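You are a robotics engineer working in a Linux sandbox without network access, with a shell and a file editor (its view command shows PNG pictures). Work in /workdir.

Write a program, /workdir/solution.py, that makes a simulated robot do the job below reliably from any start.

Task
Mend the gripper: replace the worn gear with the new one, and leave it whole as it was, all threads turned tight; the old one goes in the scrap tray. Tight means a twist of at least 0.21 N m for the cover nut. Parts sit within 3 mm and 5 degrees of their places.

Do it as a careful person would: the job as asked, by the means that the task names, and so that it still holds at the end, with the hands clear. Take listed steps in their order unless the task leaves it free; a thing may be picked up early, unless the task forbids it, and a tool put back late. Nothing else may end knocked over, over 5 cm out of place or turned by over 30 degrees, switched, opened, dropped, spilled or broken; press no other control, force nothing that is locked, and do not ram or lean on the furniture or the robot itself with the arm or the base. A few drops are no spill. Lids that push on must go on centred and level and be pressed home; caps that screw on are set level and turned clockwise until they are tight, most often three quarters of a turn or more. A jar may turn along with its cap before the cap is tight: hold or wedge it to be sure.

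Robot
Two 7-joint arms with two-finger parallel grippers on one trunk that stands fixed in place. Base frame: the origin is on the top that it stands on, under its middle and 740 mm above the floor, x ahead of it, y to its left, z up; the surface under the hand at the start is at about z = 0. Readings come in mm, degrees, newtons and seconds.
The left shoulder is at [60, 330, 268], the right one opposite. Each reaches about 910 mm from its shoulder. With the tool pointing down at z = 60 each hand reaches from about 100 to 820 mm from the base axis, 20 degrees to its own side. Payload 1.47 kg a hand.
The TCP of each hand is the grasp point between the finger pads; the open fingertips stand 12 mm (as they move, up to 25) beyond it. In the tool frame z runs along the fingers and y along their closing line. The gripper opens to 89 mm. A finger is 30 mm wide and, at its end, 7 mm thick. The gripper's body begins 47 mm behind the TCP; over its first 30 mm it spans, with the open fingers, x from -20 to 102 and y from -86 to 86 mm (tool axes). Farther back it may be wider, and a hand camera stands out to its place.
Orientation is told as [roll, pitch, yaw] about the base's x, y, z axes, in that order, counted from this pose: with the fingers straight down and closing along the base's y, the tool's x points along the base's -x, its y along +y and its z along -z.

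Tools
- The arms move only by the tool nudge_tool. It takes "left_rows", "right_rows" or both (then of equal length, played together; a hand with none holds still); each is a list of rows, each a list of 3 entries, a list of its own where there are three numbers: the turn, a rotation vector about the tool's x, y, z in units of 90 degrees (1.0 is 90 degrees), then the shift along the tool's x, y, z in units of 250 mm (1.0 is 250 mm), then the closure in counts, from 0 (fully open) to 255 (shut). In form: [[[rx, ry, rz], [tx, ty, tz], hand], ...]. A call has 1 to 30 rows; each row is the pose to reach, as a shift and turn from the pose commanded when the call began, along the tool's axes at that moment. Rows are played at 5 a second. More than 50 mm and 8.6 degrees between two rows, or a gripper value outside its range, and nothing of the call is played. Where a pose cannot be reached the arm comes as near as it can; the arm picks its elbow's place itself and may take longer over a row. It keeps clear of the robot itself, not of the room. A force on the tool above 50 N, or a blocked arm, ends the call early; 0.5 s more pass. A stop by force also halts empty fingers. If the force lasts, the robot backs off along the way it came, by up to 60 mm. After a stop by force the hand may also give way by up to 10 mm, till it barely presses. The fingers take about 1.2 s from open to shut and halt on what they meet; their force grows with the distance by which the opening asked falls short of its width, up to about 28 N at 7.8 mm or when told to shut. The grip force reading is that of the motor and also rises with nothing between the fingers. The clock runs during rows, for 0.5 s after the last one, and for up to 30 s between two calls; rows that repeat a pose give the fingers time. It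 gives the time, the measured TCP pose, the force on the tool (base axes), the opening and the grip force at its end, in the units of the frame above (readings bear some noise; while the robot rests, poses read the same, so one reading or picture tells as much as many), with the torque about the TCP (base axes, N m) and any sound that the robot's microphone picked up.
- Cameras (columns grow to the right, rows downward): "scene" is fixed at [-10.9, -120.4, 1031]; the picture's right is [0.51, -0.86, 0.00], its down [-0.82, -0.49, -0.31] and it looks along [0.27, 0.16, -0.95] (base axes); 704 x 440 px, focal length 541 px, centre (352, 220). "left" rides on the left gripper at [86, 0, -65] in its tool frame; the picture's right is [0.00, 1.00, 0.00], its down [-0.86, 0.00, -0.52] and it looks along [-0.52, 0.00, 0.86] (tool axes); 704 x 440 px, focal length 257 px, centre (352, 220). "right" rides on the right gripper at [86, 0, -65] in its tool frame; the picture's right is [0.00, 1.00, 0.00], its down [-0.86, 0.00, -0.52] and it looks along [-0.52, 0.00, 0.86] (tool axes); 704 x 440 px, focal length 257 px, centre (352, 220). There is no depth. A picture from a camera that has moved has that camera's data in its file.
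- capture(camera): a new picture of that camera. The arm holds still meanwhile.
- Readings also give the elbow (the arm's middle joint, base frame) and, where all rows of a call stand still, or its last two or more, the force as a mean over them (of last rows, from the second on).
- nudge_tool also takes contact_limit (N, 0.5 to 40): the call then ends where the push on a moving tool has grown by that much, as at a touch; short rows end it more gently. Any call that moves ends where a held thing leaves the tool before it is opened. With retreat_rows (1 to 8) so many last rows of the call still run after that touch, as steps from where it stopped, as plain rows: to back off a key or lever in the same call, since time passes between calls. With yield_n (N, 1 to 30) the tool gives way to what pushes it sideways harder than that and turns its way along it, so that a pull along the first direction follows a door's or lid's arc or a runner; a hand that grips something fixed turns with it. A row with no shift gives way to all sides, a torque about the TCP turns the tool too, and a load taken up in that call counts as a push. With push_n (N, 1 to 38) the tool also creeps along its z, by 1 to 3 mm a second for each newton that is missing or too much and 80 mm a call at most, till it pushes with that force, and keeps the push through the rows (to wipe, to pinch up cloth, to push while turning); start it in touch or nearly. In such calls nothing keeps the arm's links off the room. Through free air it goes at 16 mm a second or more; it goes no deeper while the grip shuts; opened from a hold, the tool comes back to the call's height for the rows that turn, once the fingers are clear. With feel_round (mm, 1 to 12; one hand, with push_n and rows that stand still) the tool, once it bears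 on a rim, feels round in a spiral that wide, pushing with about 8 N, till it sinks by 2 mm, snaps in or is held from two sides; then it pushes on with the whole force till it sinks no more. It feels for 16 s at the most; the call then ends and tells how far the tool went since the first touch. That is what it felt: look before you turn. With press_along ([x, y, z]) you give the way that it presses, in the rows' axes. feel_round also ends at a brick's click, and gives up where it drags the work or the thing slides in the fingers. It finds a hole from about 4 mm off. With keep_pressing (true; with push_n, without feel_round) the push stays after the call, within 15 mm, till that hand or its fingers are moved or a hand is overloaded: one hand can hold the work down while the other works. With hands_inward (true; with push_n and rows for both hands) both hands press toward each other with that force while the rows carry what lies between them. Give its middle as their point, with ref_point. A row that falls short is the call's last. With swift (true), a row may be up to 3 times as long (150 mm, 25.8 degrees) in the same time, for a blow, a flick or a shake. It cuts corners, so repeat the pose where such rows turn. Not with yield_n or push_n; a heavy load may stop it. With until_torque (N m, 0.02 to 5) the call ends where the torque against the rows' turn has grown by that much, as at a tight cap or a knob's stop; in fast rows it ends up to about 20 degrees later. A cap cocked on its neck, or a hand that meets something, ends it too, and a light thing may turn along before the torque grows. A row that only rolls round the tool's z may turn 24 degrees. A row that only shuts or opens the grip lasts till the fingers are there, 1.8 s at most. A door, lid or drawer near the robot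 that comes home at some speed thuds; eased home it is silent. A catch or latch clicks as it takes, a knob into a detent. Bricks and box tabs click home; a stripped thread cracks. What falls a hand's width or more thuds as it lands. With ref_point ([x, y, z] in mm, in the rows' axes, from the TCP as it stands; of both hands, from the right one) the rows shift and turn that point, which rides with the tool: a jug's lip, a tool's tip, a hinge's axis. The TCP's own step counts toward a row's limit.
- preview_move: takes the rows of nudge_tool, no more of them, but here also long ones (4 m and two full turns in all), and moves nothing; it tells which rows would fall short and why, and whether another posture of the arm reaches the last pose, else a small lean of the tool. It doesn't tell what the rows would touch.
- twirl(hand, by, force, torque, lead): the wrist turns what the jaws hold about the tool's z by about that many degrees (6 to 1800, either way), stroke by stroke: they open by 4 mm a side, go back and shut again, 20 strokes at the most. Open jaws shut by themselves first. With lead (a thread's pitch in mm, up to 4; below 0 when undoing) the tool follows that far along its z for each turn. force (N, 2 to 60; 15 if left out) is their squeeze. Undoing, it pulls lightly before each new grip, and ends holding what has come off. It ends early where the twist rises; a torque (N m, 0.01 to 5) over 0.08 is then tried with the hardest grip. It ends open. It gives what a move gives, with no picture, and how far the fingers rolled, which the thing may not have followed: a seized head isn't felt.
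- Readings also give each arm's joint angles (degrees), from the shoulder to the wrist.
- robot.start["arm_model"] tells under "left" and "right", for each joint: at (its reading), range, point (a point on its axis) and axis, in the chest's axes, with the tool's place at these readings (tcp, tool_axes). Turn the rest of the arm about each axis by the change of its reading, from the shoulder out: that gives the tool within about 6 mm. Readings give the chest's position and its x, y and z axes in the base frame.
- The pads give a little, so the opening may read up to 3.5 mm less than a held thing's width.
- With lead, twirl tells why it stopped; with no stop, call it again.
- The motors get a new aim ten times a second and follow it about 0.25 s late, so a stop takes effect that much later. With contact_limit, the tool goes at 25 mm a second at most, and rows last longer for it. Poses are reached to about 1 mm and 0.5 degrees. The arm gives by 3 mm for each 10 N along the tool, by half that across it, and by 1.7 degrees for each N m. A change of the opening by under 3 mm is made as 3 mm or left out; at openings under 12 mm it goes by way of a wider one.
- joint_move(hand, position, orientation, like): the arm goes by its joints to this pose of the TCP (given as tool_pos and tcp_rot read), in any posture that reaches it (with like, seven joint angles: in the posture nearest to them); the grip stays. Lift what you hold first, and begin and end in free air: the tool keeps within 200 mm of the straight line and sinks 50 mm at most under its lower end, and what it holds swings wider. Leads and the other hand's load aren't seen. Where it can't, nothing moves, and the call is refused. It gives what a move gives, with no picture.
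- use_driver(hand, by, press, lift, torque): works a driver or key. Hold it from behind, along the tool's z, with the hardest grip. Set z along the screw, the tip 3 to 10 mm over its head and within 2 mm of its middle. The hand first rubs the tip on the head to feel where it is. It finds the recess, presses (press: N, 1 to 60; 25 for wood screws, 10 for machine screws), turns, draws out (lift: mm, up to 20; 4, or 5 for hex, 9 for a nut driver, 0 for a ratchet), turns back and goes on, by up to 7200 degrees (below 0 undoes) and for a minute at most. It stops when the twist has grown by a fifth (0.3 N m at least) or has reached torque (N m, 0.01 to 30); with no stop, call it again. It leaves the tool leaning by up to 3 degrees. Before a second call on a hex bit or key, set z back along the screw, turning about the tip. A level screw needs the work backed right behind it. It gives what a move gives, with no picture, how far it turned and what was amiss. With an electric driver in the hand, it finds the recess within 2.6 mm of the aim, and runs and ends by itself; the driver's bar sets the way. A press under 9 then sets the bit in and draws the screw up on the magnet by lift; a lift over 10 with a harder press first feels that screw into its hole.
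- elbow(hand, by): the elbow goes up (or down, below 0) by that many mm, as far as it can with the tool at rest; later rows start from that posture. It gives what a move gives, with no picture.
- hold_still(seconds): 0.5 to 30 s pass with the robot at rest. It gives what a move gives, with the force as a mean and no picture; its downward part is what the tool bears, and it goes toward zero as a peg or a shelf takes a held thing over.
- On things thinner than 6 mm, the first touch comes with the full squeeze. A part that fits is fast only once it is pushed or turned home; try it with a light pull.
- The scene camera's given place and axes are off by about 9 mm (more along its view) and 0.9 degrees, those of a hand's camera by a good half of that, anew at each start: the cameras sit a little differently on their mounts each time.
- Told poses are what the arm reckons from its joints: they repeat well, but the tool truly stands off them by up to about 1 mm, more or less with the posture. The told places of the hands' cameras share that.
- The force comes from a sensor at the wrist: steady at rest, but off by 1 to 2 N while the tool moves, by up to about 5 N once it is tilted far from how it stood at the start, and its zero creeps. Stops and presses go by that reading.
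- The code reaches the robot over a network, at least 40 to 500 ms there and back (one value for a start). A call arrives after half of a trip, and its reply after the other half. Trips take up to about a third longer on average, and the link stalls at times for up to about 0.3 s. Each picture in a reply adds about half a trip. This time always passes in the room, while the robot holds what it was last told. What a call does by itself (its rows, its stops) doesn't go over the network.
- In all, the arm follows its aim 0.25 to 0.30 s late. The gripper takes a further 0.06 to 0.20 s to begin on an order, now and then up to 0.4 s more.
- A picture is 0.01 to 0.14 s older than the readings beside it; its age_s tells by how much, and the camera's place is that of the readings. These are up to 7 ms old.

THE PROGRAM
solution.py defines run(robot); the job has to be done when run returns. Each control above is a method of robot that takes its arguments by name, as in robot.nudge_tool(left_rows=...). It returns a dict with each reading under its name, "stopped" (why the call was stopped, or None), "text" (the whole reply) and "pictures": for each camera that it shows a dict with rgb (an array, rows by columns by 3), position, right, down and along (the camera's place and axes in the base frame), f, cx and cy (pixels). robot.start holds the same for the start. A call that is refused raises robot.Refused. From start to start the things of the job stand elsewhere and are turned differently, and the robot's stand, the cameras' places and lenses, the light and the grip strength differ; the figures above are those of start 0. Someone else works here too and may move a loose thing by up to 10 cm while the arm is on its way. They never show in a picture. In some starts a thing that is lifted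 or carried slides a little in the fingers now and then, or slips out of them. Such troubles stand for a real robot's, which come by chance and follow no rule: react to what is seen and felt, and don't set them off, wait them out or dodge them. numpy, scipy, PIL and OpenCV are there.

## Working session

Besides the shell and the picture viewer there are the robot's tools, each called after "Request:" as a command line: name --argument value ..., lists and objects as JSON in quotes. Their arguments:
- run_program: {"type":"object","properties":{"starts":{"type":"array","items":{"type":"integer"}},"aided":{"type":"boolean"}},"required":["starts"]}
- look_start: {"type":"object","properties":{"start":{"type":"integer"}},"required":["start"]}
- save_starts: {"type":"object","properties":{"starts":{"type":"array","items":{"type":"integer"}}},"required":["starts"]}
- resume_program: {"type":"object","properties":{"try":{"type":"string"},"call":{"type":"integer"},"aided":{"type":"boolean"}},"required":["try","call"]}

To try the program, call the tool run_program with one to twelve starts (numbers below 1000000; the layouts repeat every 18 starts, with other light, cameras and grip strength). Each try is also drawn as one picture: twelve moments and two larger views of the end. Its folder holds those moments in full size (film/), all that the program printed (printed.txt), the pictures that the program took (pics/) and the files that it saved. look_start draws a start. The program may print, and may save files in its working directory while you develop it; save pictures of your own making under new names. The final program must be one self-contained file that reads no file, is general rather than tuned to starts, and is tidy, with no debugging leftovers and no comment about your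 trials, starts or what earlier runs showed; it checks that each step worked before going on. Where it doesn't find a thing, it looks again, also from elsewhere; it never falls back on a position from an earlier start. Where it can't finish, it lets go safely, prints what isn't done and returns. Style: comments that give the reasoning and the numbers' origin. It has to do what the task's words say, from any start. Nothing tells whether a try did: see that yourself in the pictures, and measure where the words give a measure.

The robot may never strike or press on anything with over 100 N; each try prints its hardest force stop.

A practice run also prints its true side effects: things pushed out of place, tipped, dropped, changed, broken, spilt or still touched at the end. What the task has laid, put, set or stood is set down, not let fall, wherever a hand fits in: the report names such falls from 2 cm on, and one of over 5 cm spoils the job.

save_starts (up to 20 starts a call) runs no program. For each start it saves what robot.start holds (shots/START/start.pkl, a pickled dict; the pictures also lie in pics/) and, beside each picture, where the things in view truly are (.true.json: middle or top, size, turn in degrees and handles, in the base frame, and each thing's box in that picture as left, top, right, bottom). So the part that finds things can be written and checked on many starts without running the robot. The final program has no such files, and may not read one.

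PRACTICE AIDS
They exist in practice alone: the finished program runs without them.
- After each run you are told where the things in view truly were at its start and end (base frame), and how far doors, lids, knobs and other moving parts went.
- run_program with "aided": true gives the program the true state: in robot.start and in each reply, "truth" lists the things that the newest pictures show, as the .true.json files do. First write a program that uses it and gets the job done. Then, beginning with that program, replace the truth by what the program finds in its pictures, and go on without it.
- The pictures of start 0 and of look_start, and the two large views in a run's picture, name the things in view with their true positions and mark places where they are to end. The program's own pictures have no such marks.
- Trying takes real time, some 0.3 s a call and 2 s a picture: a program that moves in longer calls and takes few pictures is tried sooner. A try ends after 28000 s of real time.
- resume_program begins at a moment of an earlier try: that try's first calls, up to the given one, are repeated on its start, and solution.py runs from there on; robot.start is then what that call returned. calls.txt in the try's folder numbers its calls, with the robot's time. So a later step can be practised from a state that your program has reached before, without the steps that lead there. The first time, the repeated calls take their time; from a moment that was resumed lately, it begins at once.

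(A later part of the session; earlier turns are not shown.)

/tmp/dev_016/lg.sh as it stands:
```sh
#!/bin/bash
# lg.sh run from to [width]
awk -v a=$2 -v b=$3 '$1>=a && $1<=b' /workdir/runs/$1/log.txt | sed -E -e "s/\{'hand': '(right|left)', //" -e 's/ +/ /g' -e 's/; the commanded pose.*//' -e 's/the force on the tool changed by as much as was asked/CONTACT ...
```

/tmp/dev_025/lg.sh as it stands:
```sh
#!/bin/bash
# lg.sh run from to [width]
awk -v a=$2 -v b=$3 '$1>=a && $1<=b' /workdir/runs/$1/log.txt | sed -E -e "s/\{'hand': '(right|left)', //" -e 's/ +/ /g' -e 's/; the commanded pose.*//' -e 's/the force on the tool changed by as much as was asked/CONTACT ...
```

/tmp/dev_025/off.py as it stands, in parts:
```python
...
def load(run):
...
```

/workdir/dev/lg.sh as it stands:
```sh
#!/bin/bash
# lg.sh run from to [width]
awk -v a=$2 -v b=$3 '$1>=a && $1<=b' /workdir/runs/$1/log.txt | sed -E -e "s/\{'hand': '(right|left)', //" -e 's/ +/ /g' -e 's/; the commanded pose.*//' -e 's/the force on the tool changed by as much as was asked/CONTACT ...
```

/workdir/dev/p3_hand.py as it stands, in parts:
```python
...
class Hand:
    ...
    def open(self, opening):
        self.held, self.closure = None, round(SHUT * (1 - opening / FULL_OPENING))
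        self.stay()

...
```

```bash
cd /workdir; cat dev/p2_vision.py; cat dev/p9_debug.py
```

```text
# ---------------------------------------------------------------------------- wire models

# What sets an edge's inner side off from its outer side, as weights of red, green, blue.
ANY, TEAL, YELLOW, RED = (0, 0, 0), (-1, 0, 1), (1, 0, -1), (1, -1, 0)


def ring(radius, count=24, middle=(0, 0)):
    """A shape is an array of points on its rim, each with the outward direction."""
    angles = np.arange(count) * 2 * np.pi / count
    outward = np.c_[np.cos(angles), np.sin(angles)]
    return np.c_[middle + radius * outward, outward]


def polygon(corners, spacing):
    """The shape with these corners, given counter-clockwise."""
    rows = []
    for a, b in zip(np.array(corners, float), np.roll(corners, -1, axis=0)):
        length = np.linalg.norm(b - a)
        count = max(1, round(length / spacing))
        rows += [[*(a + (b - a) * (k + 0.5) / count), (b - a)[1] / length, (a - b)[0] / length]
                 for k in range(count)]
    return np.array(rows)


def rectangle(x0, x1, y0, y1, spacing=6.0):
    return polygon([(x0, y0), (x1, y0), (x1, y1), (x0, y1)], spacing)


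def toothed_wheel():
    """Twelve teeth of module 2.5, one of them along x."""
    flank = [(11.7, 2.0), (14.8, 1.8), (17.4, 0.7)]
    tooth = [(r, -half) for r, half in flank] + flank[::-1]
    return polygon([rot_z(30 * k)[:2, :2] @ point for k in range(12) for point in tooth], 3.0)


def outline(shape, z, colour=ANY, facing=0):
    """Edge samples: point, outward direction, colour, and whether the wall under the edge
    must face the camera (1), face away (-1) or may do either."""
    n = len(shape)
    return np.c_[shape[:, :2], np.full(n, z), shape[:, 2:], np.zeros(n),
                 np.tile(colour, (n, 1)), np.full(n, facing)]


def silhouette(shape, foot, top, colour):
    """A slab ends at its foot on the camera's side and at its top on the far side."""
    return np.vstack([outline(shape, foot, colour, 1), outline(shape, top, colour, -1)])


class Model:
    """Edges to fit, boxes (low corner, high corner) that may hide them, and the share of the
    edges that is enough for a find. A part that can tumble also has its body as discs (radius,
    foot, top), the widest first, and the tilts at which that body comes to rest on a table."""

    def __init__(self, edges, boxes=(), enough=0.55, discs=(), rests=()):
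        self.edges = np.vstack(edges)
        self.boxes = np.array(boxes, float).reshape(-1, 2, 3)
        self.enough, self.discs, self.rests = enough, discs, rests

    def joined(self, other, offset):
        edges = other.edges + np.r_[offset, np.zeros(7)]
        return Model([self.edges, edges], [*self.boxes, *(other.boxes + offset)])


# The parts' walls mirror what is near them, so only the edges of their top faces are used.
# An overturned nut still matches over half of these, an upright one 0.8 or more.
NUT = Model([outline(ring(13.8, 32), 15.8, YELLOW), outline(ring(3.6, 8), 16)], enough=0.68,
            discs=[(13.8, 5, 16), (7.5, 0, 5)], rests=(0, 41, 90, 180))
# Overturned it shows the same rim, here kept at the same height, with the boss above that.
# About half of the boss's edge is found then; on an upright nut, a quarter at the most.
BOSS_TOP = 21.0
NUT_UNDERSIDE = Model([outline(ring(13.8, 32), 15.8, YELLOW), outline(ring(3.4, 16), BOSS_TOP)])
NUT_BOSS = Model([outline(ring(7.7, 24), BOSS_TOP)], enough=0.35)
COVER = Model([outline(rectangle(-38, 38, -73, 73), 5, TEAL), outline(ring(18), 21)],
              [[(-17, -17, 5), (17, 17, 20)]])
GEAR = Model([outline(toothed_wheel(), 10), outline(ring(9), 22), outline(ring(4.5, 12), 22)],
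             [[(-8.5, -8.5, 10), (8.5, 8.5, 21)]], discs=[(16.8, 0, 10), (9, 10, 22)], rests=(0, 90, 122, 180))
# Its corners are rounded, but nothing else is red and of that size.
TRAY = Model([outline(rectangle(-50.4, 50.4, -65.4, 65.4), 30, RED)], enough=0.25)
FAINT = 0.35        # the share of edges that will do where the thing is known to be there

# The fixture's frame has its origin on the table under the gear's pin, x towards the motor
# and y along the two studs.
GEAR_SEAT, PIN_TOP = 39.0, 59.0
COVER_SEAT, NUT_SEAT, THREAD_START, STUD_TOP = 50.0, 55.0, 61.0, 71.0
STUDS = (-62.0, 62.0)
FIXTURE_EXTENT = np.array([(-106, -90), (100, 90)])
FIXTURE_TOP = 76.0
PLATE = Model([silhouette(rectangle(-95, 100, -90, 90), 0, 8, YELLOW)],
              [[(-39, -74, 8), (39, 74, 54)],           # housing
               [(38, -36, 8), (78, 36, 74)],            # motor
               [(76, -42, 8), (90, 42, 78)],            # its bracket
               [(-106, -56, 8), (-38, 56, 55)]])        # jaws and their rail
# The jaws stand here when a gear with a tooth along x meshes with both racks.
JAWS = (-44.0, 44.0)
JAW = Model([outline(rectangle(-104, -56, -5.8, 5.8, 3.0), 56.2)], enough=0.7)
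PITCH_RADIUS = 15.0
WHOLE = PLATE.joined(COVER, (0, 0, COVER_SEAT))
for stud, jaw in zip(STUDS, JAWS):
    WHOLE = WHOLE.joined(NUT, (0, stud, NUT_SEAT)).joined(JAW, (0, jaw, 0))


# ---------------------------------------------------------------------------- pictures

# Top views share one grid: rows run along the base's x, columns along its y.
GRID_CORNER, GRID_STEP, GRID_SHAPE = np.array([-100.0, -900.0]), 2.0, (520, 900)
GRID = GRID_CORNER + GRID_STEP * np.dstack(np.indices(GRID_SHAPE))


def cell_of(place):
    index = np.round((np.asarray(place)[..., :2] - GRID_CORNER) / GRID_STEP).astype(int)
    index = np.clip(index, 0, np.array(GRID_SHAPE) - 1)
    return index[..., 0], index[..., 1]


def tidied(mask, operation, cells):
    return cv2.morphologyEx(np.uint8(mask), operation, np.ones((cells, cells), np.uint8)) > 0


def depth_within(mask):
    """For each grid cell, how far it lies within the mask; below 0 outside it."""
    inside, outside = (cv2.distanceTransform(np.uint8(side), cv2.DIST_L2, 5) for side in (mask, ~mask))
    return (inside - outside) * GRID_STEP


# Colours are told by two tints, log(green / red) and log(green / blue), less those of the
# table. That takes out shadows and the camera's colour cast. Measured: table within 0.06
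# (its glare down to -0.15, -0.07), grey (-0.24, -0.08), teal (0.85, -0.22),
# brass (-0.4, 0.5), brown (-0.7, 0.3), red (-1.4, 0).
COLOURS = {
    "table": lambda a, b: (a > -0.16) & (a < 0.14) & (abs(b) < 0.11),
    "grey": lambda a, b: (a < -0.17) & (a > -0.36) & (b < 0.03) & (b > -0.2),
    "teal": lambda a, b: (a > 0.25) & (b < -0.08),
    "brass": lambda a, b: (a < -0.2) & (a > -1.0) & (b > 0.1),
    "red": lambda a, b: (a < -0.85) & (b < 0.3),
}


def hidden(eye, points, boxes):
    """Which of the points the boxes hide from the eye."""
    rays = (points - eye)[:, None, None] + 1e-9
    cuts = (boxes - eye)[None] / rays
    enter, leave = cuts.min(axis=2).max(axis=2), cuts.max(axis=2).min(axis=2)
    return ((enter < leave) & (enter < 0.995) & (leave > 0)).any(axis=1)


def finger_boxes(opening):
    """Pads, their holders and the links, in the tool's frame, with a millimetre to spare."""
    tip, half = tip_reach(opening), opening / 2
    one = [[(-16, half - 0.5, tip - 25), (16, half + 10, tip + 1)],
           [(-18, half - 0.5, tip - 45), (18, half + 16, tip - 20)],
           [(-20, min(half, 35) - 1, -70), (20, 90, tip - 38)]]
    return np.concatenate([one, np.multiply(one, (1, -1, 1))])


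class Shot:
    """A picture of a hand's camera, with the tool's pose at that time."""

    def __init__(self, hand):
        picture = hand.robot.capture(camera=hand.side)["pictures"][hand.side]
        self.hand, self.p, self.R, self.fingers = hand, hand.p, hand.R, finger_boxes(hand.opening)
        self.f = picture["f"]
        self.centre = np.array([picture["cx"], picture["cy"]]) - 0.5    # pixel 0 is centred on 0.5
        self.rgb = cv2.GaussianBlur(np.float32(picture["rgb"]), (0, 0), 0.6)

    def camera(self, mount=None):
        """Its place and its axes (right, down, along) in the base frame."""
        mount = self.hand.mount if mount is None else mount
        return (self.p + self.R @ (self.hand.camera_place + mount[:3]),
                self.R @ self.hand.camera_axes @ from_rotvec(mount[3:]))

    def project(self, points, mount=None):
        eye, axes = self.camera(mount)
        rays = (points - eye) @ axes
        return self.centre + self.f * rays[..., :2] / np.maximum(rays[..., 2:], 1.0)

    def sample(self, image, points):
        """What an image in this picture's pixels shows at a square of points."""
        return cv2.remap(image, np.float32(np.clip(self.project(points), -9, 9999)), None, cv2.INTER_LINEAR)

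    def mask(self, colour, z):
        """Where that colour lies on the grid, if it lies at height z."""
        log = np.log(cv2.GaussianBlur(self.rgb, (0, 0), 0.8) + 6)
        a, b = log[..., 1] - log[..., 0], log[..., 1] - log[..., 2]
        lit = self.rgb.max(axis=2) > 22             # darker pixels are mostly grain
        if self.hand.table_tint is None:
            green = lit & (a > 0.12) & (a < 0.45) & (b > 0) & (b < 0.3)
            self.hand.table_tint = np.median(a[green]), np.median(b[green])
        found = lit & COLOURS[colour](a - self.hand.table_tint[0], b - self.hand.table_tint[1])
        return self.sample(np.uint8(found), np.dstack([GRID, np.full(GRID_SHAPE, z)])) > 0

    def blobs(self, colour, z, size, slack=0.25):
        """Level poses of the patches of that colour and about that size (width, length)."""
        mask = np.uint8(tidied(self.mask(colour, z), cv2.MORPH_CLOSE, 3))
        poses = []
        for contour in cv2.findContours(mask, cv2.RETR_EXTERNAL, cv2.CHAIN_APPROX_SIMPLE)[0]:
            corners = GRID_CORNER + GRID_STEP * cv2.boxPoints(cv2.minAreaRect(contour))[:, ::-1]
            sides = sorted(np.diff(corners[:3], axis=0), key=np.linalg.norm)
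            if np.all(abs(np.linalg.norm(sides, axis=1) - size) < 5 + slack * np.array(size)):
                poses.append(level_pose(corners.mean(axis=0), 0, bearing(sides[0])))
        return poses

    def circles(self, points, radius):
        """For a level square of points a millimetre apart: how well the edges follow a circle
        round each, up to 1. Directions are squared, so that either side may be the darker."""
        slopes = np.gradient(np.log(self.sample(self.rgb, points) + 20), axis=(0, 1))
        edges = ((slopes[0] + 1j * slopes[1]) ** 2).sum(axis=2)
        span = np.arange(-int(radius) - 2, radius + 2)
        offsets = span[:, None] + 1j * span
        rim = np.exp(-(abs(offsets) - radius) ** 2 - 2j * np.angle(offsets))
        return fftconvolve(edges / (abs(edges) + 0.05 ** 2), rim / abs(rim).sum(), "same").real

    def trace(self, model, pose, mount=None):
        """The model's edges in view: their samples, pixels and outward directions there."""
        axes, eye = axes_of(pose), self.camera(mount)[0]
        edges = model.edges
        points, outward = edges[:, :3] @ axes.T + pose[:3], edges[:, 3:6] @ axes.T
        pixels = self.project(points, mount)
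        along = self.project(points + 0.1 * np.cross(axes[:, 2], outward), mount) - pixels
        across = along[:, ::-1] * (1, -1) / (np.linalg.norm(along, axis=1)[:, None] + 1e-9)
        across *= np.sign(((self.project(points + 0.1 * outward, mount) - pixels) * across).sum(axis=1))[:, None]
        # The gripper's body fills the picture's lowest 25 rows.
        seen = np.all((pixels > 4) & (pixels < 2 * self.centre - (4, 25)), axis=1)
        seen &= edges[:, 9] * ((eye - points) * outward).sum(axis=1) >= 0
        for place, frame, boxes in [(pose[:3], axes, model.boxes), (self.p, self.R, self.fingers)]:
            seen &= ~hidden((eye - place) @ frame, (points - place) @ frame, boxes)
        return edges[seen], pixels[seen], across[seen]

    def contrast(self, edges, pixels, across, offsets):
        """The step in colour over one pixel at these offsets across each edge, relative to
        the brightness there, so that edges in the hand's shadow count too."""
        def colours(shift):
            spots = pixels[:, None] + (offsets[:, None] + shift) * across[:, None]
            sideways = across[:, None, ::-1] * (0.7, -0.7)
            return sum(cv2.remap(self.rgb, np.float32(spots + k * sideways), None, cv2.INTER_CUBIC,
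                                 borderMode=cv2.BORDER_REPLICATE) for k in (-1, 0, 1)) / 3
        inner, outer = colours(-0.5), colours(0.5)
        weights = edges[:, None, 6:9]
        step = np.where(weights.any(axis=2), ((inner - outer) * weights).sum(axis=2),
                        np.linalg.norm(inner - outer, axis=2))
        return step / (inner.mean(axis=(1, 2)) + 20)[:, None]

    def match(self, model, pose, mount, reach):
        """For each edge sample in view, the strongest edge within reach (pixels).
        Gives the samples that have one, its pixel and direction, and the number in view."""
        edges, pixels, across = self.trace(model, pose, mount)
        if not len(edges):
            return edges, pixels, across, 0
        offsets = np.arange(-reach - 0.5, reach + 0.6, 0.5)
        score = self.contrast(edges, pixels, across, offsets)
        best, rows = score[:, 1:-1].argmax(axis=1) + 1, np.arange(len(edges))
        before, peak, after = (score[rows, best + k] for k in (-1, 0, 1))
        good = (peak >= before) & (peak >= after) & (peak > 0.05)       # grain stays under 0.04
        offset = offsets[best] + 0.25 * (before - after) / np.minimum(before - 2 * peak + after, -1e-9)
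        return edges[good], (pixels + offset[:, None] * across)[good], across[good], len(edges)


def fit(shots, model, pose, spread, reaches=(3, 2, 1.5), mount_spread=np.zeros(6)):
    """Moves the model onto the pictures' edges, looking for them within ever smaller reaches.
    The spreads say how far the pose and the camera's mount may be off; 0 holds a value fast.
    Gives the pose, the mount and the share of the edges in view that lie within 0.7 pixels."""
    first, spread = np.r_[pose, shots[0].hand.mount], np.r_[spread, mount_spread]
    free = np.flatnonzero(spread)
    values = first.copy()

    def misses(values):
        axes = axes_of(values)
        return np.concatenate([
            ((shot.project(edges[:, :3] @ axes.T + values[:3], values[6:]) - pixels) * across).sum(axis=1)
            for shot, (edges, pixels, across, _) in zip(shots, matches)])

    for reach in reaches:
        matches = [shot.match(model, values[:6], values[6:], reach) for shot in shots]
        miss = misses(values)
        slopes = np.stack([(misses(values + 1e-3 * np.eye(12)[i]) - miss) / 1e-3 for i in free], axis=1)
        # The edges' errors are not independent; together they weigh like errors of one pixel.
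        stiffness, step = spread[free] ** -2.0, np.zeros(len(free))
        for scale in np.geomspace(reach / 2, max(0.3, reach / 12), 6):
            weights = 1 / (1 + ((miss + slopes @ step) / scale) ** 2)       # stray edges fade out
            step = -np.linalg.solve(slopes.T @ (weights[:, None] * slopes) + np.diag(stiffness),
                                    slopes.T @ (weights * miss) + stiffness * (values - first)[free])
        values[free] += step
    in_view = sum(match[3] for match in matches)
    return values[:6], values[6:], np.sum(abs(misses(values)) < 0.7) / max(in_view, 20)


def best_of(shots, model, poses):
    """The pose whose edges show the most contrast: a start for a fit among look-alike edges."""
    def strength(shot, pose):
        edges, pixels, across = shot.trace(model, pose)
        return np.minimum(shot.contrast(edges, pixels, across, np.zeros(1)), 0.3).mean() if len(edges) else 0
    return max(poses, key=lambda pose: sum(strength(shot, pose) for shot in shots))


def fit_top(shots, part, twins):
    """The pose of a fallen part that lies about level, on whatever it has landed; or None.
    Its model is fitted where the pictures agree best on a circle like its round top."""
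    top = part.model.edges[:, 2].max()
    z, x, y = np.mgrid[top:top + FIXTURE_TOP:2.5, -100:101, -100:101]
    points = np.stack([part.pose[0] + x, part.pose[1] + y, z], axis=-1)
    votes = np.array([sum(shot.circles(level, part.width / 2) for shot in shots) for level in points])
    turns = [np.r_[0, 0, 0, tilts, yaw] for tilts in itertools.product(range(-40, 41, 10), repeat=2)
             for yaw in range(0, part.period or 1, 6) if math.hypot(*tilts) < 45]
    best, most = None, 0.55
    for _ in range(6):
        middle = points.reshape(-1, 3)[votes.argmax()]
        votes[np.linalg.norm(points - middle, axis=-1) < 15] = 0
        poses = [np.r_[middle - top * axes_of(turn)[:, 2], turn[3:]] for turn in turns]
        for model in (NUT, NUT_UNDERSIDE) if part.model is NUT else (part.model,):
            pose, _, support = fit(shots, model, best_of(shots, model, poses),
                                   (4, 4, 4, 10, 10, 8 if part.period else 0), (5, 3, 2, 1.5, 1.5))
            if support > most and tilt_of(pose) < 45 and all(math.dist(pose[:3], twin[:3]) > 12 for twin in twins):
                best, most = pose, support
    if best is not None and part.model is NUT:
        if fit(shots, NUT_BOSS, best, (0.5, 0.5, 0.5, 0, 0, 0), (2, 1.5))[2] > NUT_BOSS.enough:
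            return overturned(best, BOSS_TOP)
    return best


def fit_body(shots, part, allowed):
    """The pose of a part that lies on the table, on the allowed cells, in any way; or None.
    It is the pose whose body covers most of the part's colour and least of the table's."""
    level = 10.0
    gains = [np.float32(shot.mask(part.colour, level) & allowed) - shot.mask("table", level) for shot in shots]
    row, column = np.unravel_index(cv2.blur(sum(gains), (11, 11))[25:-25, 25:-25].argmax(), np.array(GRID_SHAPE) - 50)
    windows = [gain[row:row + 51, column:column + 51] for gain in gains]
    body = np.array([[(*point[:2], z) for point in ring(radius) for z in ends] for radius, *ends in part.model.discs])
    best, most = None, 0.45 * len(shots) * math.pi * (part.radius / GRID_STEP) ** 2
    for tilt, heading in itertools.product(part.model.rests, range(0, 360, 10)):
        pose = np.r_[GRID[row + 25, column + 25], 0, rot_z(heading)[:2, 1] * tilt, 0]
        points = body @ axes_of(pose).T
        pose[:3] -= (*points[0].mean(axis=0)[:2], points[..., 2].min())
        score = 0
        for shot, window in zip(shots, windows):
            eye = shot.camera()[0]
            rays = pose[:3] + points - eye
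            shadows = (eye + rays * (level - eye[2]) / rays[..., 2:])[..., :2] - GRID[row + 5, column + 5]
            stencil = np.zeros((164, 164), np.float32)      # 41 cells, drawn four times as fine
            for shadow in shadows:
                cv2.fillConvexPoly(stencil, cv2.convexHull(np.int32(shadow[:, ::-1] / GRID_STEP * 4 + 2)), 1)
            stencil = cv2.resize(stencil, (41, 41), interpolation=cv2.INTER_AREA)
            score += cv2.matchTemplate(window, stencil, cv2.TM_CCORR)
        if score.max() > most:
            pose[:2] += GRID_STEP * (np.array(np.unravel_index(score.argmax(), score.shape)) - 5)
            best, most = pose, score.max()
    return best


# ======================= development harness (not part of the final file)
import pickle, traceback, functools, time as _time
np.set_printoptions(precision=2, suppress=True, linewidth=220)
_LOG = open("log.txt", "w"); _REC = []; _ST = {"t": 0, "depth": 0, "n": 0, "truth": None, "ctx": []}
def _log(*a):
    print(f"{_ST['n']:4d} {_ST['t']:6.1f}", "  " * _ST["depth"], *a, file=_LOG, flush=True)
def _fmt(x):
    if isinstance(x, (Hand,)): return x.side
    if isinstance(x, Thing): return x.name
    if isinstance(x, Shot): return f"shot{getattr(x,'n','')}"
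    if isinstance(x, Model): return "model"
    if isinstance(x, (float, np.floating)): return f"{x:.2f}"
    if isinstance(x, (tuple, list)): return "(" + ",".join(_fmt(i) for i in x) + ")"
    return str(x)
class _Spy:
    def __init__(s, robot): s._r = robot; s.start = robot.start; s.Refused = robot.Refused
    def __getattr__(s, name):
        f = getattr(s._r, name)
        def call(**k):
            r = f(**k); _ST["n"] += 1; _ST["t"] = r.get("t", _ST["t"])
            if name == "capture": _ST["truth"] = r.get("truth"); _ST["pic"] = r["pictures"][k["camera"]]; return r
            side = k.get("hand") or ("left" if "left_rows" in k else "right")
            extra = " | ".join(l for l in r["text"].split("\n") if not l.startswith(("left_", "right_", "chest", "t:", "right joints", "left joints", "truth")))
            opts = {a: b for a, b in k.items() if not a.endswith("_rows")}
            _log(f". {name[:5]} {side[0]} {len(k.get(side + '_rows', []))}r {opts or ''} p", r[side + "_tool_pos"], r[side + "_tcp_rot"], "w", r[side + "_gripper_width"],
                 "g", r[side + "_grip_force"], "F", r[side + "_contact_force"], "Tz", r[side + "_wrist_torque"][2], "e", round(r[side + "_elbow"][2]), "q", [round(q) for q in r[side + "_joint angles"]], extra[:260])
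            return r
        return call
def _trace(cls, name):
    f = getattr(cls, name)
    @functools.wraps(f)
    def g(self, *a, **k):
        _log(f"> {name}", _fmt(a), k or ""); _ST["depth"] += 1; _ST["ctx"].append(name)
        try: r = f(self, *a, **k)
        except BaseException as e:
            _ST["depth"] -= 1; _ST["ctx"].pop(); _log(f"! {name}", repr(e)); raise
        _ST["depth"] -= 1; _ST["ctx"].pop()
        if r is not None: _log(f"< {name}", _fmt(r))
        return r
    setattr(cls, name, g)
for _n, _f in list(vars(Job).items()):
    if callable(_f) and _n not in ("__init__", "overviews", "on_fixture", "from_fixture", "room", "rest_spot", "headroom", "sidestep", "lookout", "route", "within_tray", "held_pose", "stance", "home", "steps", "roomiest", "look", "measure", "note_grip", "other"): _trace(Job, _n)
_trace(Hand, "unwind")
_shot_init = Shot.__init__
def _si(self, hand):
    _shot_init(self, hand); self.n = _ST["n"]
    pic = dict(_ST["pic"]); pic.pop("rgb")
    held = hand.held
    _REC.append(dict(n=self.n, side=hand.side, pic=pic, p=hand.p, R=hand.R, w=hand.opening, mount=hand.mount.copy(), tint=hand.table_tint, ctx=list(_ST["ctx"]),
                     cam=(hand.camera_place, hand.camera_axes), truth=_ST["truth"], held=held and (held.name, held.in_hand), fixture=_ST["job"].fixture,
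                     poses={t.name: t.pose for t in _ST["job"].things}))
    if _ST["truth"]:
        _log("  TRUE", "; ".join(f"{t['name']} {t['centre']} z{t['foot_top_z'][0]} y{t['yaw']} t{t['tilt']}" for t in _ST["truth"] if "centre" in t and any(k in t["name"] for k in ("gear", "cover", "tray"))).replace(".0", ""))
Shot.__init__ = _si
_job_init = Job.__init__
def _ji(self, robot): _job_init(self, robot); _ST["job"] = self
Job.__init__ = _ji
_fit = fit
def fit(shots, model, pose, spread, *a, **k):
    r = _fit(shots, model, pose, spread, *a, **k)
    _log("  fit", _fmt(shots), [n for n, m in globals().items() if m is model], r[0], "d", r[0] - pose, f"sup {r[2]:.2f}", r[1] if len(shots) > 1 else "")
    return r
def _wrap(name):
    f = globals()[name]
    def g(*a, **k):
        r = f(*a, **k); _log(" ", name, r); return r
    globals()[name] = g
_wrap("fit_top"); _wrap("fit_body")
_run = run
def run(robot):
    try: _run(_Spy(robot))
    except Exception:
        print(traceback.format_exc()[-900:]); _log(traceback.format_exc())
    pickle.dump(_REC, open("rec.pkl", "wb"))
    print("calls", _ST["n"], "t", _ST["t"])
```

```bash
cd /workdir; grep -nE "INJECT|^ *[0-9]+ +[0-9.]+ +!" runs/057_start34/log.txt | cut -c1-200 | head -20; dev/lg.sh 057_start34 70 104 260 | grep -vE " fit |TRUE" | tail -60
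```

```text
100:  39   84.2            INJECT new gear carry 1 4
101:  39   84.2          ! carry Dropped('the new gear is lost')
102:  39   84.2        ! lay_down Dropped('the new gear is lost')
190:  78  360.4        ! carry Dropped('the first nut is lost')
191:  78  360.4      ! lay_down Dropped('the first nut is lost')
248: 102  421.5            ! approach GiveUp("the right arm's way is not free (the arm fell short)")
249: 102  421.5          ! hunt GiveUp("the right arm's way is not free (the arm fell short)")
250: 102  421.5        ! salvage GiveUp("the right arm's way is not free (the arm fell short)")
251: 102  421.5      ! retrieve GiveUp("the right arm's way is not free (the arm fell short)")
252: 102  421.5    ! put_aside GiveUp("the right arm's way is not free (the arm fell short)")
253: 102  421.5  ! unscrew GiveUp("the right arm's way is not free (the arm fell short)")
 74 315.2 . nudge r 25r p [375.0, 58.5, 88.4] [-0.1, -0.1, -102.0] w 41.9 g 0.1 F [-0.1, 0.3, -0.4] Tz 0.01 e 531 q [29, 18, 23, 120, -10, 44, -20] 
 75 317.0 . nudge r 5r p [374.5, 58.5, 88.0] [0.0, 0.2, -129.0] w 41.9 g 0.0 F [0.1, 0.3, -0.2] Tz 0.01 e 532 q [33, 18, 19, 121, -8, 43, 6] 
 76 354.6 . twirl r 0r 'by': -550.0, 'force': 40, 'lead': -1.0} p [375.7, 58.5, 94.6] [-0.1, -0.1, 61.1] w 27.7 g 27.6 F [0.5, 0.5, -0.8] Tz 0.0 e 518 q [1, 26, 53, 119, -28, 48, -171] fingers rolled: -550.0 | strokes: 4 | stopped: it has come off its thread a
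 76 354.6 > put_aside (right) 
 76 354.6 > lift_out (right) 
 77 356.9 . nudge r 7r {'contact_limit': 15} p [375.8, 58.6, 112.7] [-0.1, -0.1, 61.1] w 27.7 g 27.2 F [0.2, 0.0, -0.9] Tz 0.0 e 524 q [0, 24, 55, 118, -25, 50, -172] 
 77 356.9 > lay_down (right,0.00) 
 77 356.9 > free_spot (first nut,right,0.00) 
 77 356.9 < free_spot [368. -20. 0. 0. 0. -0.]
 77 356.9 > carry (right,[368. -20. 0. 0. 0. -0.],345.21,0.00) 
 78 360.4 . nudge r 12r p [370.3, -8.5, 69.2] [-0.1, 0.3, -6.2] w 0.0 g 21.7 F [0.6, 0.4, 0.3] Tz 0.01 e 541 q [1, 16, 45, 132, -18, 38, -115] stop@10: the held thing left the tool
 78 360.4 ! carry Dropped('the first nut is lost')
 78 360.4 ! lay_down Dropped('the first nut is lost')
 78 360.4 > retrieve (right) 
 79 362.1 . nudge r 4r p [370.0, -8.1, 115.3] [-0.1, 0.2, -6.1] w 0.0 g 22.3 F [0.6, 0.2, 0.1] Tz 0.01 e 554 q [-3, 8, 50, 131, -8, 44, -122] 
 79 362.1 > salvage (right,first nut) 
 80 364.6 . nudge r 2r p [370.1, -8.0, 115.1] [-0.1, 0.2, -6.1] w 88.8 g 0.0 F [0.4, 0.2, 0.2] Tz 0.0 e 554 q [-3, 8, 50, 131, -8, 44, -122] 
 80 364.6 > hunt (right,first nut) 
 80 364.6 > approach (right,[370. -8. 170.],156.12) 
 81 366.3 . nudge r 3r p [370.3, -8.5, 170.1] [-0.1, 0.2, -6.1] w 88.8 g 0.1 F [0.7, 0.6, 0.1] Tz 0.01 e 561 q [-5, 0, 50, 127, 0, 53, -128] 
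 82 372.2 . nudge r 25r p [370.2, -7.9, 169.9] [-0.1, 0.0, -169.9] w 88.8 g 0.1 F [0.4, 0.1, -0.3] Tz 0.01 e 561 q [-2, 0, 48, 128, 1, 53, 36] 
 83 374.3 . nudge r 6r p [370.2, -7.9, 169.8] [-0.2, 0.0, 156.0] w 88.8 g 0.0 F [0.5, 0.3, -0.5] Tz 0.01 e 561 q [-2, 0, 48, 128, 0, 53, 70] 
 84 374.3 > approach (right,[370. -8. 170.],226.12) 
 85 378.2 . nudge r 12r p [370.0, -7.8, 170.1] [-0.1, 0.0, -133.8] w 88.8 g 0.0 F [0.6, 0.8, -0.4] Tz 0.01 e 561 q [0, 0, 46, 127, 0, 53, 0] 
 86 378.2 > approach (right,[370. -8. 170.],296.12) 
 87 382.2 . nudge r 12r p [369.9, -7.9, 170.5] [0.0, 0.0, -63.8] w 88.8 g 0.0 F [0.4, 0.3, -0.5] Tz 0.0 e 561 q [2, 0, 44, 127, 0, 53, -70] 
 88 382.2 fit_top [324.77 16.13 17.3 -91.66 151.84 0. ]
 88 382.2 < hunt [324.77 16.13 17.3 -91.66 151.84 0. ]
 88 382.2 > tip_up (right,first nut) 
 88 382.2 > grip (right,first nut,262.61,0) 
 88 382.2 > reach_for (right,first nut,262.61,0) 
 89 386.7 . nudge r 2r p [369.9, -7.9, 170.5] [0.0, 0.0, -63.9] w 47.9 g 0.1 F [0.5, 0.0, -0.6] Tz 0.01 e 561 q [2, 0, 44, 127, 0, 53, -70] 
 90 388.8 . nudge r 6r p [324.4, 6.4, 114.8] [-0.1, -0.1, -97.4] w 47.9 g 0.1 F [0.1, 0.3, -0.1] Tz 0.01 e 559 q [-3, 3, 55, 135, -4, 43, -28] 
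 91 393.5 . nudge r 19r {'contact_limit': 8} p [324.0, 6.7, 26.8] [-0.1, -0.2, -97.3] w 47.9 g 0.0 F [0.1, 0.1, -0.2] Tz 0.0 e 530 q [7, 20, 43, 137, -26, 32, -12] 
 91 393.5 < reach_for True
 92 395.3 . nudge r 2r p [324.0, 6.7, 27.0] [-0.1, -0.1, -97.3] w 27.1 g 27.1 F [0.0, 0.1, 0.0] Tz 0.0 e 530 q [7, 20, 43, 137, -26, 32, -12] 
 92 395.3 < grip True
 92 395.3 > free_spot (first nut,right) {'wanted': 140}
 92 395.3 < free_spot [188. -84. 0. 0. 0. -0.]
 92 395.3 > carry (right,[188. -84. 0. 0. 0. -0.],332.56,0) 
 93 398.2 . nudge r 7r p [323.4, 6.5, 110.3] [0.0, -0.1, -97.3] w 27.1 g 27.2 F [0.5, 0.2, -0.9] Tz 0.0 e 558 q [-2, 4, 54, 135, -5, 43, -27] 
 94 401.8 . nudge r 13r p [197.1, -88.7, 64.5] [0.3, -0.1, -27.6] w 27.1 g 26.5 F [0.7, 0.4, -0.9] Tz 0.0 e 548 q [20, -25, 48, 166, 32, 36, -115] 
 95 404.7 . nudge r 10r {'contact_limit': 10} p [207.4, -94.0, 56.4] [0.4, 60.1, -27.1] w 27.1 g 27.1 F [0.5, 0.2, -0.5] Tz 0.04 e 535 q [8, 16, 17, 144, 42, 71, -161] 
 96 409.2 . nudge r 24r {'contact_limit': 4} p [207.1, -94.0, 25.4] [0.3, 60.0, -27.2] w 26.7 g 27.0 F [0.5, -0.1, 0.3] Tz 0.04 e 519 q [8, 22, 16, 143, 42, 66, -163] stop@18: CONTACT
 96 409.2 > let_go (right,first nut) 
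 97 410.9 . nudge r 2r p [207.1, -94.0, 25.3] [0.3, 60.0, -27.2] w 47.9 g 0.0 F [0.5, 0.3, 0.0] Tz 0.07 e 519 q [8, 22, 16, 143, 42, 66, -163] 
 98 412.9 . nudge r 6r p [206.7, -93.7, 115.4] [-0.3, 60.0, -27.8] w 47.9 g 0.0 F [0.1, 0.3, -0.1] Tz 0.06 e 555 q [6, 5, 17, 145, 42, 80, -156] 
 99 414.9 . nudge r 2r p [206.8, -93.6, 115.2] [-0.3, 60.1, -27.8] w 88.8 g 0.1 F [0.1, 0.3, -0.2] Tz 0.05 e 555 q [6, 5, 17, 145, 42, 80, -156] 
 99 414.9 > hunt (right,first nut) 
 99 414.9 > approach (right,[188. -84. 170.],172.56) 
 100 416.7 . nudge r 3r p [206.3, -93.7, 170.1] [-0.3, 60.0, -27.8] w 88.8 g 0.1 F [0.4, 0.2, -0.3] Tz 0.05 e 564 q [6, -4, 17, 144, 42, 89, -151] 
 101 420.5 . nudge r 25r p [200.5, -90.0, 169.9] [0.1, 38.4, -85.0] w 88.8 g 0.0 F [0.5, 0.1, -0.1] Tz 0.07 e 443 q [19, -63, 23, 177, 65, 62, -95] right hand out of reach, approached as far as the arm can: row 13 (row 13: the arm would meet the robot's body; 
 102 421.5 . nudge r 22r {'contact_limit': 15} p [200.6, -89.9, 170.0] [0.1, 38.4, -84.9] w 88.8 g 0.0 F [0.5, 0.3, -0.1] Tz 0.07 e 443 q [19, -63, 23, 177, 65, 62, -95] right hand out of reach, approached as far as the arm can: row 1 (row 1: the arm would mee
 102 421.5 ! approach GiveUp("the right arm's way is not free (the arm fell short)")
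 102 421.5 ! hunt GiveUp("the right arm's way is not free (the arm fell short)")
 102 421.5 ! salvage GiveUp("the right arm's way is not free (the arm fell short)")
 102 421.5 ! retrieve GiveUp("the right arm's way is not free (the arm fell short)")
 102 421.5 ! put_aside GiveUp("the right arm's way is not free (the arm fell short)")
 102 421.5 ! unscrew GiveUp("the right arm's way is not free (the arm fell short)")
 102 421.5 > stand_down () 
```

```bash
cd /workdir; grep -nE "INJECT|^ *[0-9]+ +[0-9.]+ +!" runs/057_start36/log.txt | cut -c1-160 | grep -E "INJECT|GiveUp" | head -20; grep -E "TRUE" runs/057_start36/log.txt | head -3 | cut -c1-400; python3 - <<'E'
import pickle
import sys
rec=pickle.load(open('/workdir/runs/057_start36/rec.pkl','rb'))
last=None
for r in rec:
    for t in r['truth'] or []:
        if 'leaflet' in t['name'] or 'manual' in t['name']:
            c=(tuple(t['centre']),t['yaw'])
            if c!=last: print(r['n'],r['side'],t['name'],c,t.get('size'),r['ctx'][-3:],r['p'].round()); last=c
E
```

```text
284: 124  612.5          INJECT new gear carry 2 4
384: 162  692.4          INJECT cover carry 6 7
476: 197  770.2          INJECT first nut carry 6 8
549: 219  820.1              INJECT first nut carry 10 14
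696: 275  949.9          INJECT first nut carry 1 4
749: 291  981.5          INJECT first nut carry 2 4
   5    7.0      TRUE new gear [202, 304, 11] z0 y-178 t0; gripper cover [375, 120, 60] z50 y-90 t0; cover nut [375, 182, 63] z55 y-90 t0; cover nut [375, 58, 63] z55 y-90 t0; scrap tray [335, -260, 15] z0 y-90 t0
   6    7.0      TRUE new gear [202, 304, 11] z0 y-178 t0; gripper cover [375, 120, 60] z50 y-90 t0; cover nut [375, 182, 63] z55 y-90 t0; cover nut [375, 58, 63] z55 y-90 t0; scrap tray [335, -260, 15] z0 y-90 t0
   9   14.8        TRUE new gear [202, 304, 11] z0 y-178 t0; gripper cover [375, 120, 60] z50 y-90 t0; cover nut [375, 182, 63] z55 y-90 t0; cover nut [375, 58, 63] z55 y-90 t0; scrap tray [335, -260, 15] z0 y-90 t0
9 right gripper leaflet ((608.0, 202.0, 133.0), -84.0) [420.0, 193.0, 265.0] ['survey', 'calibrate'] [373. 119. 220.]
245 right gripper leaflet ((588.0, 227.0, 133.0), -89.0) [420.0, 193.0, 265.0] ['retrieve', 'salvage', 'hunt'] [ 510. -126.  170.]
```

```bash
cd /workdir; dev/lg.sh 057_start40 198 230 260 | tail -70
```

```text
 207 1002.2 TRUE new gear [275, 120, 50] z39 y-91 t0; gripper cover [275, 120, 60] z50 y-90 t0; cover nut [270, 234, 8] z0 y-77 t0; cover nut [275, 58, 62] z54 y-50 t0
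 207 1002.2 > approach (right,[274. 182. 170.],247.30) 
 208 1005.9 . nudge r 12r p [273.5, 182.4, 170.3] [0.2, 0.0, -112.6] w 88.9 g 0.0 F [-0.3, 0.1, 0.9] Tz 0.02 e 523 q [40, 22, 32, 102, -13, 60, 9] 
 209 1005.9 TRUE new gear [275, 120, 50] z39 y-91 t0; gripper cover [275, 120, 60] z50 y-90 t0; cover nut [270, 234, 8] z0 y-77 t0; cover nut [275, 58, 62] z54 y-50 t0; worn gear [246, -226, 15] z4 y-123 t0
 209 1005.9 > approach (right,[274. 182. 170.],317.30) 
 210 1009.7 . nudge r 12r p [274.3, 182.2, 169.7] [0.0, 0.0, -42.5] w 88.9 g 0.0 F [-0.4, -0.4, 0.9] Tz 0.01 e 518 q [31, 25, 43, 101, -19, 61, -58] 
 211 1009.7 TRUE new gear [275, 120, 50] z39 y-91 t0; gripper cover [275, 120, 60] z50 y-90 t0; cover nut [270, 234, 8] z0 y-77 t0; cover nut [275, 58, 62] z54 y-50 t0; worn gear [246, -226, 15] z4 y-123 t0
 211 1009.7 fit (shot207,shot209,shot211) ['NUT'] [268.65 232.16 0.26 -4.4 1.48 0. ] d [-0.19 -0.89 0.26 -4.4 1.48 0. ] sup 0.89 [-2.24 -0.06 -4.03 0.61 -0.16 0.74]
 211 1009.7 fit (shot207,shot209,shot211) ['NUT_UNDERSIDE'] [268.69 232.42 -0.06 -3.42 1.45 0. ] d [-0.14 -0.63 -0.06 -3.42 1.45 0. ] sup 0.72 [-2.24 -0.06 -4.03 0.61 -0.16 0.74]
 211 1009.7 fit (shot207,shot209,shot211) ['NUT'] [324.79 130.74 47.43 40.66 3.01 0. ] d [ 0.51 -1.54 -1.54 0.66 -6.99 0. ] sup 0.17 [-2.24 -0.06 -4.03 0.61 -0.16 0.74]
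 211 1009.7 fit (shot207,shot209,shot211) ['NUT_UNDERSIDE'] [323.7 133.01 56.03 34.77 22.64 0. ] d [ 1.9 0.89 6.4 -5.23 2.64 0. ] sup 0.21 [-2.24 -0.06 -4.03 0.61 -0.16 0.74]
 211 1009.7 fit (shot207,shot209,shot211) ['NUT'] [267.28 235.36 2.1 7.48 6.6 0. ] d [ 0.81 -4.05 -14.81 -12.52 -13.4 0. ] sup 0.73 [-2.24 -0.06 -4.03 0.61 -0.16 0.74]
 211 1009.7 fit (shot207,shot209,shot211) ['NUT_UNDERSIDE'] [266.54 227.29 8.79 -26.92 13.36 0. ] d [-2.64 1.2 -8.58 3.08 3.36 0. ] sup 0.41 [-2.24 -0.06 -4.03 0.61 -0.16 0.74]
 211 1009.7 fit (shot207,shot209,shot211) ['NUT'] [325.7 81.4 44.1 -37.85 0.05 0. ] d [-0.13 -3.37 -2.14 2.15 0.05 0. ] sup 0.24 [-2.24 -0.06 -4.03 0.61 -0.16 0.74]
 211 1009.7 fit (shot207,shot209,shot211) ['NUT_UNDERSIDE'] [325.71 81.3 43.86 -38.04 0.97 0. ] d [-0.12 -3.46 -2.38 1.96 0.97 0. ] sup 0.25 [-2.24 -0.06 -4.03 0.61 -0.16 0.74]
 211 1009.7 fit (shot207,shot209,shot211) ['NUT'] [195.34 195.23 -3.93 -3.13 -0.59 0. ] d [-1.5 0.18 -3.93 -3.13 -0.59 0. ] sup 0.17 [-2.24 -0.06 -4.03 0.61 -0.16 0.74]
 211 1009.7 fit (shot207,shot209,shot211) ['NUT_UNDERSIDE'] [195.04 192.64 -4.97 -11.52 -6.05 0. ] d [-1.79 0.37 -5.21 -1.52 -6.05 0. ] sup 0.33 [-2.24 -0.06 -4.03 0.61 -0.16 0.74]
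 211 1009.7 fit (shot207,shot209,shot211) ['NUT'] [323.44 144.55 49.34 27.63 19.64 0. ] d [ 0.83 -0.34 1.28 -2.37 -0.36 0. ] sup 0.11 [-2.24 -0.06 -4.03 0.61 -0.16 0.74]
 211 1009.7 fit (shot207,shot209,shot211) ['NUT_UNDERSIDE'] [323.45 130.19 47.26 -27.41 19.01 0. ] d [ 0.84 0.97 -0.8 2.59 -0.99 0. ] sup 0.18 [-2.24 -0.06 -4.03 0.61 -0.16 0.74]
 211 1009.7 fit (shot207,shot209,shot211) ['NUT_BOSS'] [268.61 232.17 0.28 -4.4 1.48 0. ] d [-0.04 0.01 0.02 0. 0. 0. ] sup 0.00 [-2.24 -0.06 -4.03 0.61 -0.16 0.74]
 211 1009.7 fit_top [268.65 232.16 0.26 -4.4 1.48 0. ]
 211 1009.7 < hunt [268.65 232.16 0.26 -4.4 1.48 0. ]
 211 1009.7 > pick (second nut) 
 211 1009.7 > find (right,second nut) 
 211 1009.7 > approach (right,[268.65 232.16 115. ],264.62,0.00) 
 212 1014.8 . nudge r 9r p [268.5, 231.7, 114.8] [-0.2, -0.3, -95.3] w 88.9 g 0.1 F [-0.6, -0.3, 0.8] Tz 0.01 e 482 q [46, 35, 30, 92, -19, 58, -3] 
 213 1014.8 TRUE new gear [275, 120, 50] z39 y-91 t0; gripper cover [275, 120, 60] z50 y-90 t0; cover nut [270, 234, 8] z0 y-77 t0; cover nut [275, 58, 62] z54 y-50 t0
 213 1014.8 > spot (shot213,second nut,False) 
 213 1014.8 > approach (right,[268. 232. 235.],249.68) 
 214 1017.3 . nudge r 5r p [268.3, 231.5, 235.0] [-0.1, 0.1, -95.6] w 88.9 g 0.0 F [-0.6, -0.3, 0.9] Tz 0.02 e 504 q [46, 28, 32, 82, -15, 74, -6] 
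 215 1019.1 . nudge r 4r p [268.3, 231.8, 235.2] [-0.1, 0.0, -110.4] w 88.9 g 0.1 F [-0.3, -0.5, 0.9] Tz 0.02 e 505 q [48, 28, 29, 82, -14, 74, 8] 
 216 1019.1 TRUE new gear [275, 120, 50] z39 y-91 t0; gripper cover [275, 120, 60] z50 y-90 t0; cover nut [270, 234, 8] z0 y-77 t0; cover nut [275, 58, 62] z54 y-50 t0; worn gear [246, -226, 15] z4 y-123 t0
 216 1019.1 > spot (shot216,second nut,False) 
 216 1019.1 fit (shot216) ['NUT'] [266.57 1.49 0. 0. 0. 0. ] d [-1.43 7.49 0. 0. 0. 0. ] sup 0.40 
 216 1019.1 fit (shot216) ['NUT'] [ 241.74 -251.15 0. 0. 0. 171.87] d [ 0.32 -2.09 0. 0. 0. 0. ] sup 0.20 
 216 1019.1 > approach (right,[268. 232. 235.],349.68) 
 217 1023.8 . nudge r 16r p [268.1, 232.3, 234.7] [0.1, 0.1, -10.3] w 88.9 g 0.0 F [-0.5, -0.1, 0.8] Tz 0.01 e 494 q [35, 33, 48, 81, -24, 76, -86] 
 218 1023.8 TRUE new gear [275, 120, 50] z39 y-91 t0; gripper cover [275, 120, 60] z50 y-90 t0; cover nut [270, 234, 8] z0 y-77 t0; cover nut [275, 58, 62] z54 y-50 t0
 218 1023.8 > spot (shot218,second nut,False) 
 218 1023.8 fit (shot218) ['NUT'] [269.37 232.71 0. 0. 0. 90. ] d [-0.63 0.71 0. 0. 0. 0. ] sup 1.00 
 218 1023.8 < spot [269.37 232.71 0. 0. 0. 90. ]
 218 1023.8 > approach (right,[269.37 232.71 115. ],264.58,0.00) 
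 219 1028.2 . nudge r 14r p [269.3, 232.9, 115.4] [0.1, 0.1, -95.5] w 88.9 g 0.1 F [-0.4, -0.2, 0.7] Tz 0.01 e 482 q [46, 35, 29, 92, -19, 58, -3] 
 220 1028.2 TRUE new gear [275, 120, 50] z39 y-91 t0; gripper cover [275, 120, 60] z50 y-90 t0; cover nut [270, 234, 8] z0 y-77 t0; cover nut [275, 58, 62] z54 y-50 t0
 220 1028.2 > spot (shot220,second nut,False) 
 220 1028.2 > approach (right,[270. 232. 235.],249.50) 
 221 1030.8 . nudge r 5r p [268.9, 232.7, 235.5] [0.1, 0.1, -95.4] w 88.9 g 0.1 F [-0.3, -0.4, 1.1] Tz 0.01 e 504 q [46, 29, 31, 81, -15, 74, -6] 
 222 1032.4 . nudge r 4r p [270.3, 232.4, 234.9] [0.2, 0.1, -110.6] w 88.9 g 0.1 F [-0.5, -0.2, 0.9] Tz 0.01 e 505 q [48, 28, 29, 81, -14, 74, 8] 
 223 1032.4 TRUE new gear [275, 120, 50] z39 y-91 t0; gripper cover [275, 120, 60] z50 y-90 t0; cover nut [270, 234, 8] z0 y-77 t0; cover nut [275, 58, 62] z54 y-50 t0; worn gear [246, -226, 15] z4 y-123 t0
 223 1032.4 > spot (shot223,second nut,False) 
 223 1032.4 fit (shot223) ['NUT'] [271.69 -3.54 0. 0. 0. 165.96] d [2.98 2.64 0. 0. 0. 0. ] sup 0.35 
 223 1032.4 fit (shot223) ['NUT'] [ 243.27 -250.29 0. 0. 0. 0. ] d [ 0.27 -0.29 0. 0. 0. 0. ] sup 0.17 
 223 1032.4 > approach (right,[270. 232. 235.],349.50) 
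 224 1037.1 . nudge r 16r p [270.1, 231.5, 234.5] [-0.1, 0.1, -10.6] w 88.9 g 0.0 F [-0.4, -0.3, 0.9] Tz 0.01 e 495 q [37, 32, 45, 81, -23, 76, -86] 
 225 1037.1 TRUE new gear [275, 120, 50] z39 y-91 t0; gripper cover [275, 120, 60] z50 y-90 t0; cover nut [270, 234, 8] z0 y-77 t0; cover nut [275, 58, 62] z54 y-50 t0
 225 1037.1 > spot (shot225,second nut,False) 
 225 1037.1 fit (shot225) ['NUT'] [269.28 232.76 0. 0. 0. 90. ] d [-0.72 0.76 0. 0. 0. 0. ] sup 1.00 
 225 1037.1 < spot [269.28 232.76 0. 0. 0. 90. ]
 225 1037.1 > approach (right,[269.28 232.76 115. ],264.59,0.00) 
 226 1041.6 . nudge r 14r p [269.2, 232.8, 114.6] [0.0, -0.2, -95.3] w 88.9 g 0.0 F [-0.4, -0.3, 0.6] Tz 0.01 e 483 q [48, 35, 27, 92, -18, 58, -4] 
 227 1041.6 TRUE new gear [275, 120, 50] z39 y-91 t0; gripper cover [275, 120, 60] z50 y-90 t0; cover nut [270, 234, 8] z0 y-77 t0; cover nut [275, 58, 62] z54 y-50 t0
 227 1041.6 > spot (shot227,second nut,False) 
 227 1041.6 > approach (right,[270. 232. 235.],249.50) 
 228 1044.1 . nudge r 5r p [269.4, 232.4, 235.5] [0.0, -0.2, -95.2] w 88.9 g 0.2 F [-0.4, -0.4, 0.8] Tz 0.01 e 504 q [48, 28, 29, 81, -14, 74, -7] 
 229 1045.7 . nudge r 4r p [269.8, 232.4, 235.2] [0.0, -0.2, -110.5] w 88.9 g 0.1 F [-0.5, -0.1, 0.9] Tz 0.02 e 504 q [50, 28, 27, 81, -13, 74, 8] 
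 230 1045.7 TRUE new gear [275, 120, 50] z39 y-91 t0; gripper cover [275, 120, 60] z50 y-90 t0; cover nut [270, 234, 8] z0 y-77 t0; cover nut [275, 58, 62] z54 y-50 t0; worn gear [246, -226, 15] z4 y-123 t0
 230 1045.7 > spot (shot230,second nut,False) 
 230 1045.7 fit (shot230) ['NUT'] [266.1 0.78 0. 0. 0. 14.04] d [-2.25 7.19 0. 0. 0. 0. ] sup 0.40 
 230 1045.7 fit (shot230) ['NUT'] [ 237.25 -248.45 0. 0. 0. 158.2 ] d [-4.64 2.31 0. 0. 0. 0. ] sup 0.20 
 230 1045.7 > approach (right,[270. 232. 235.],349.50) 
```

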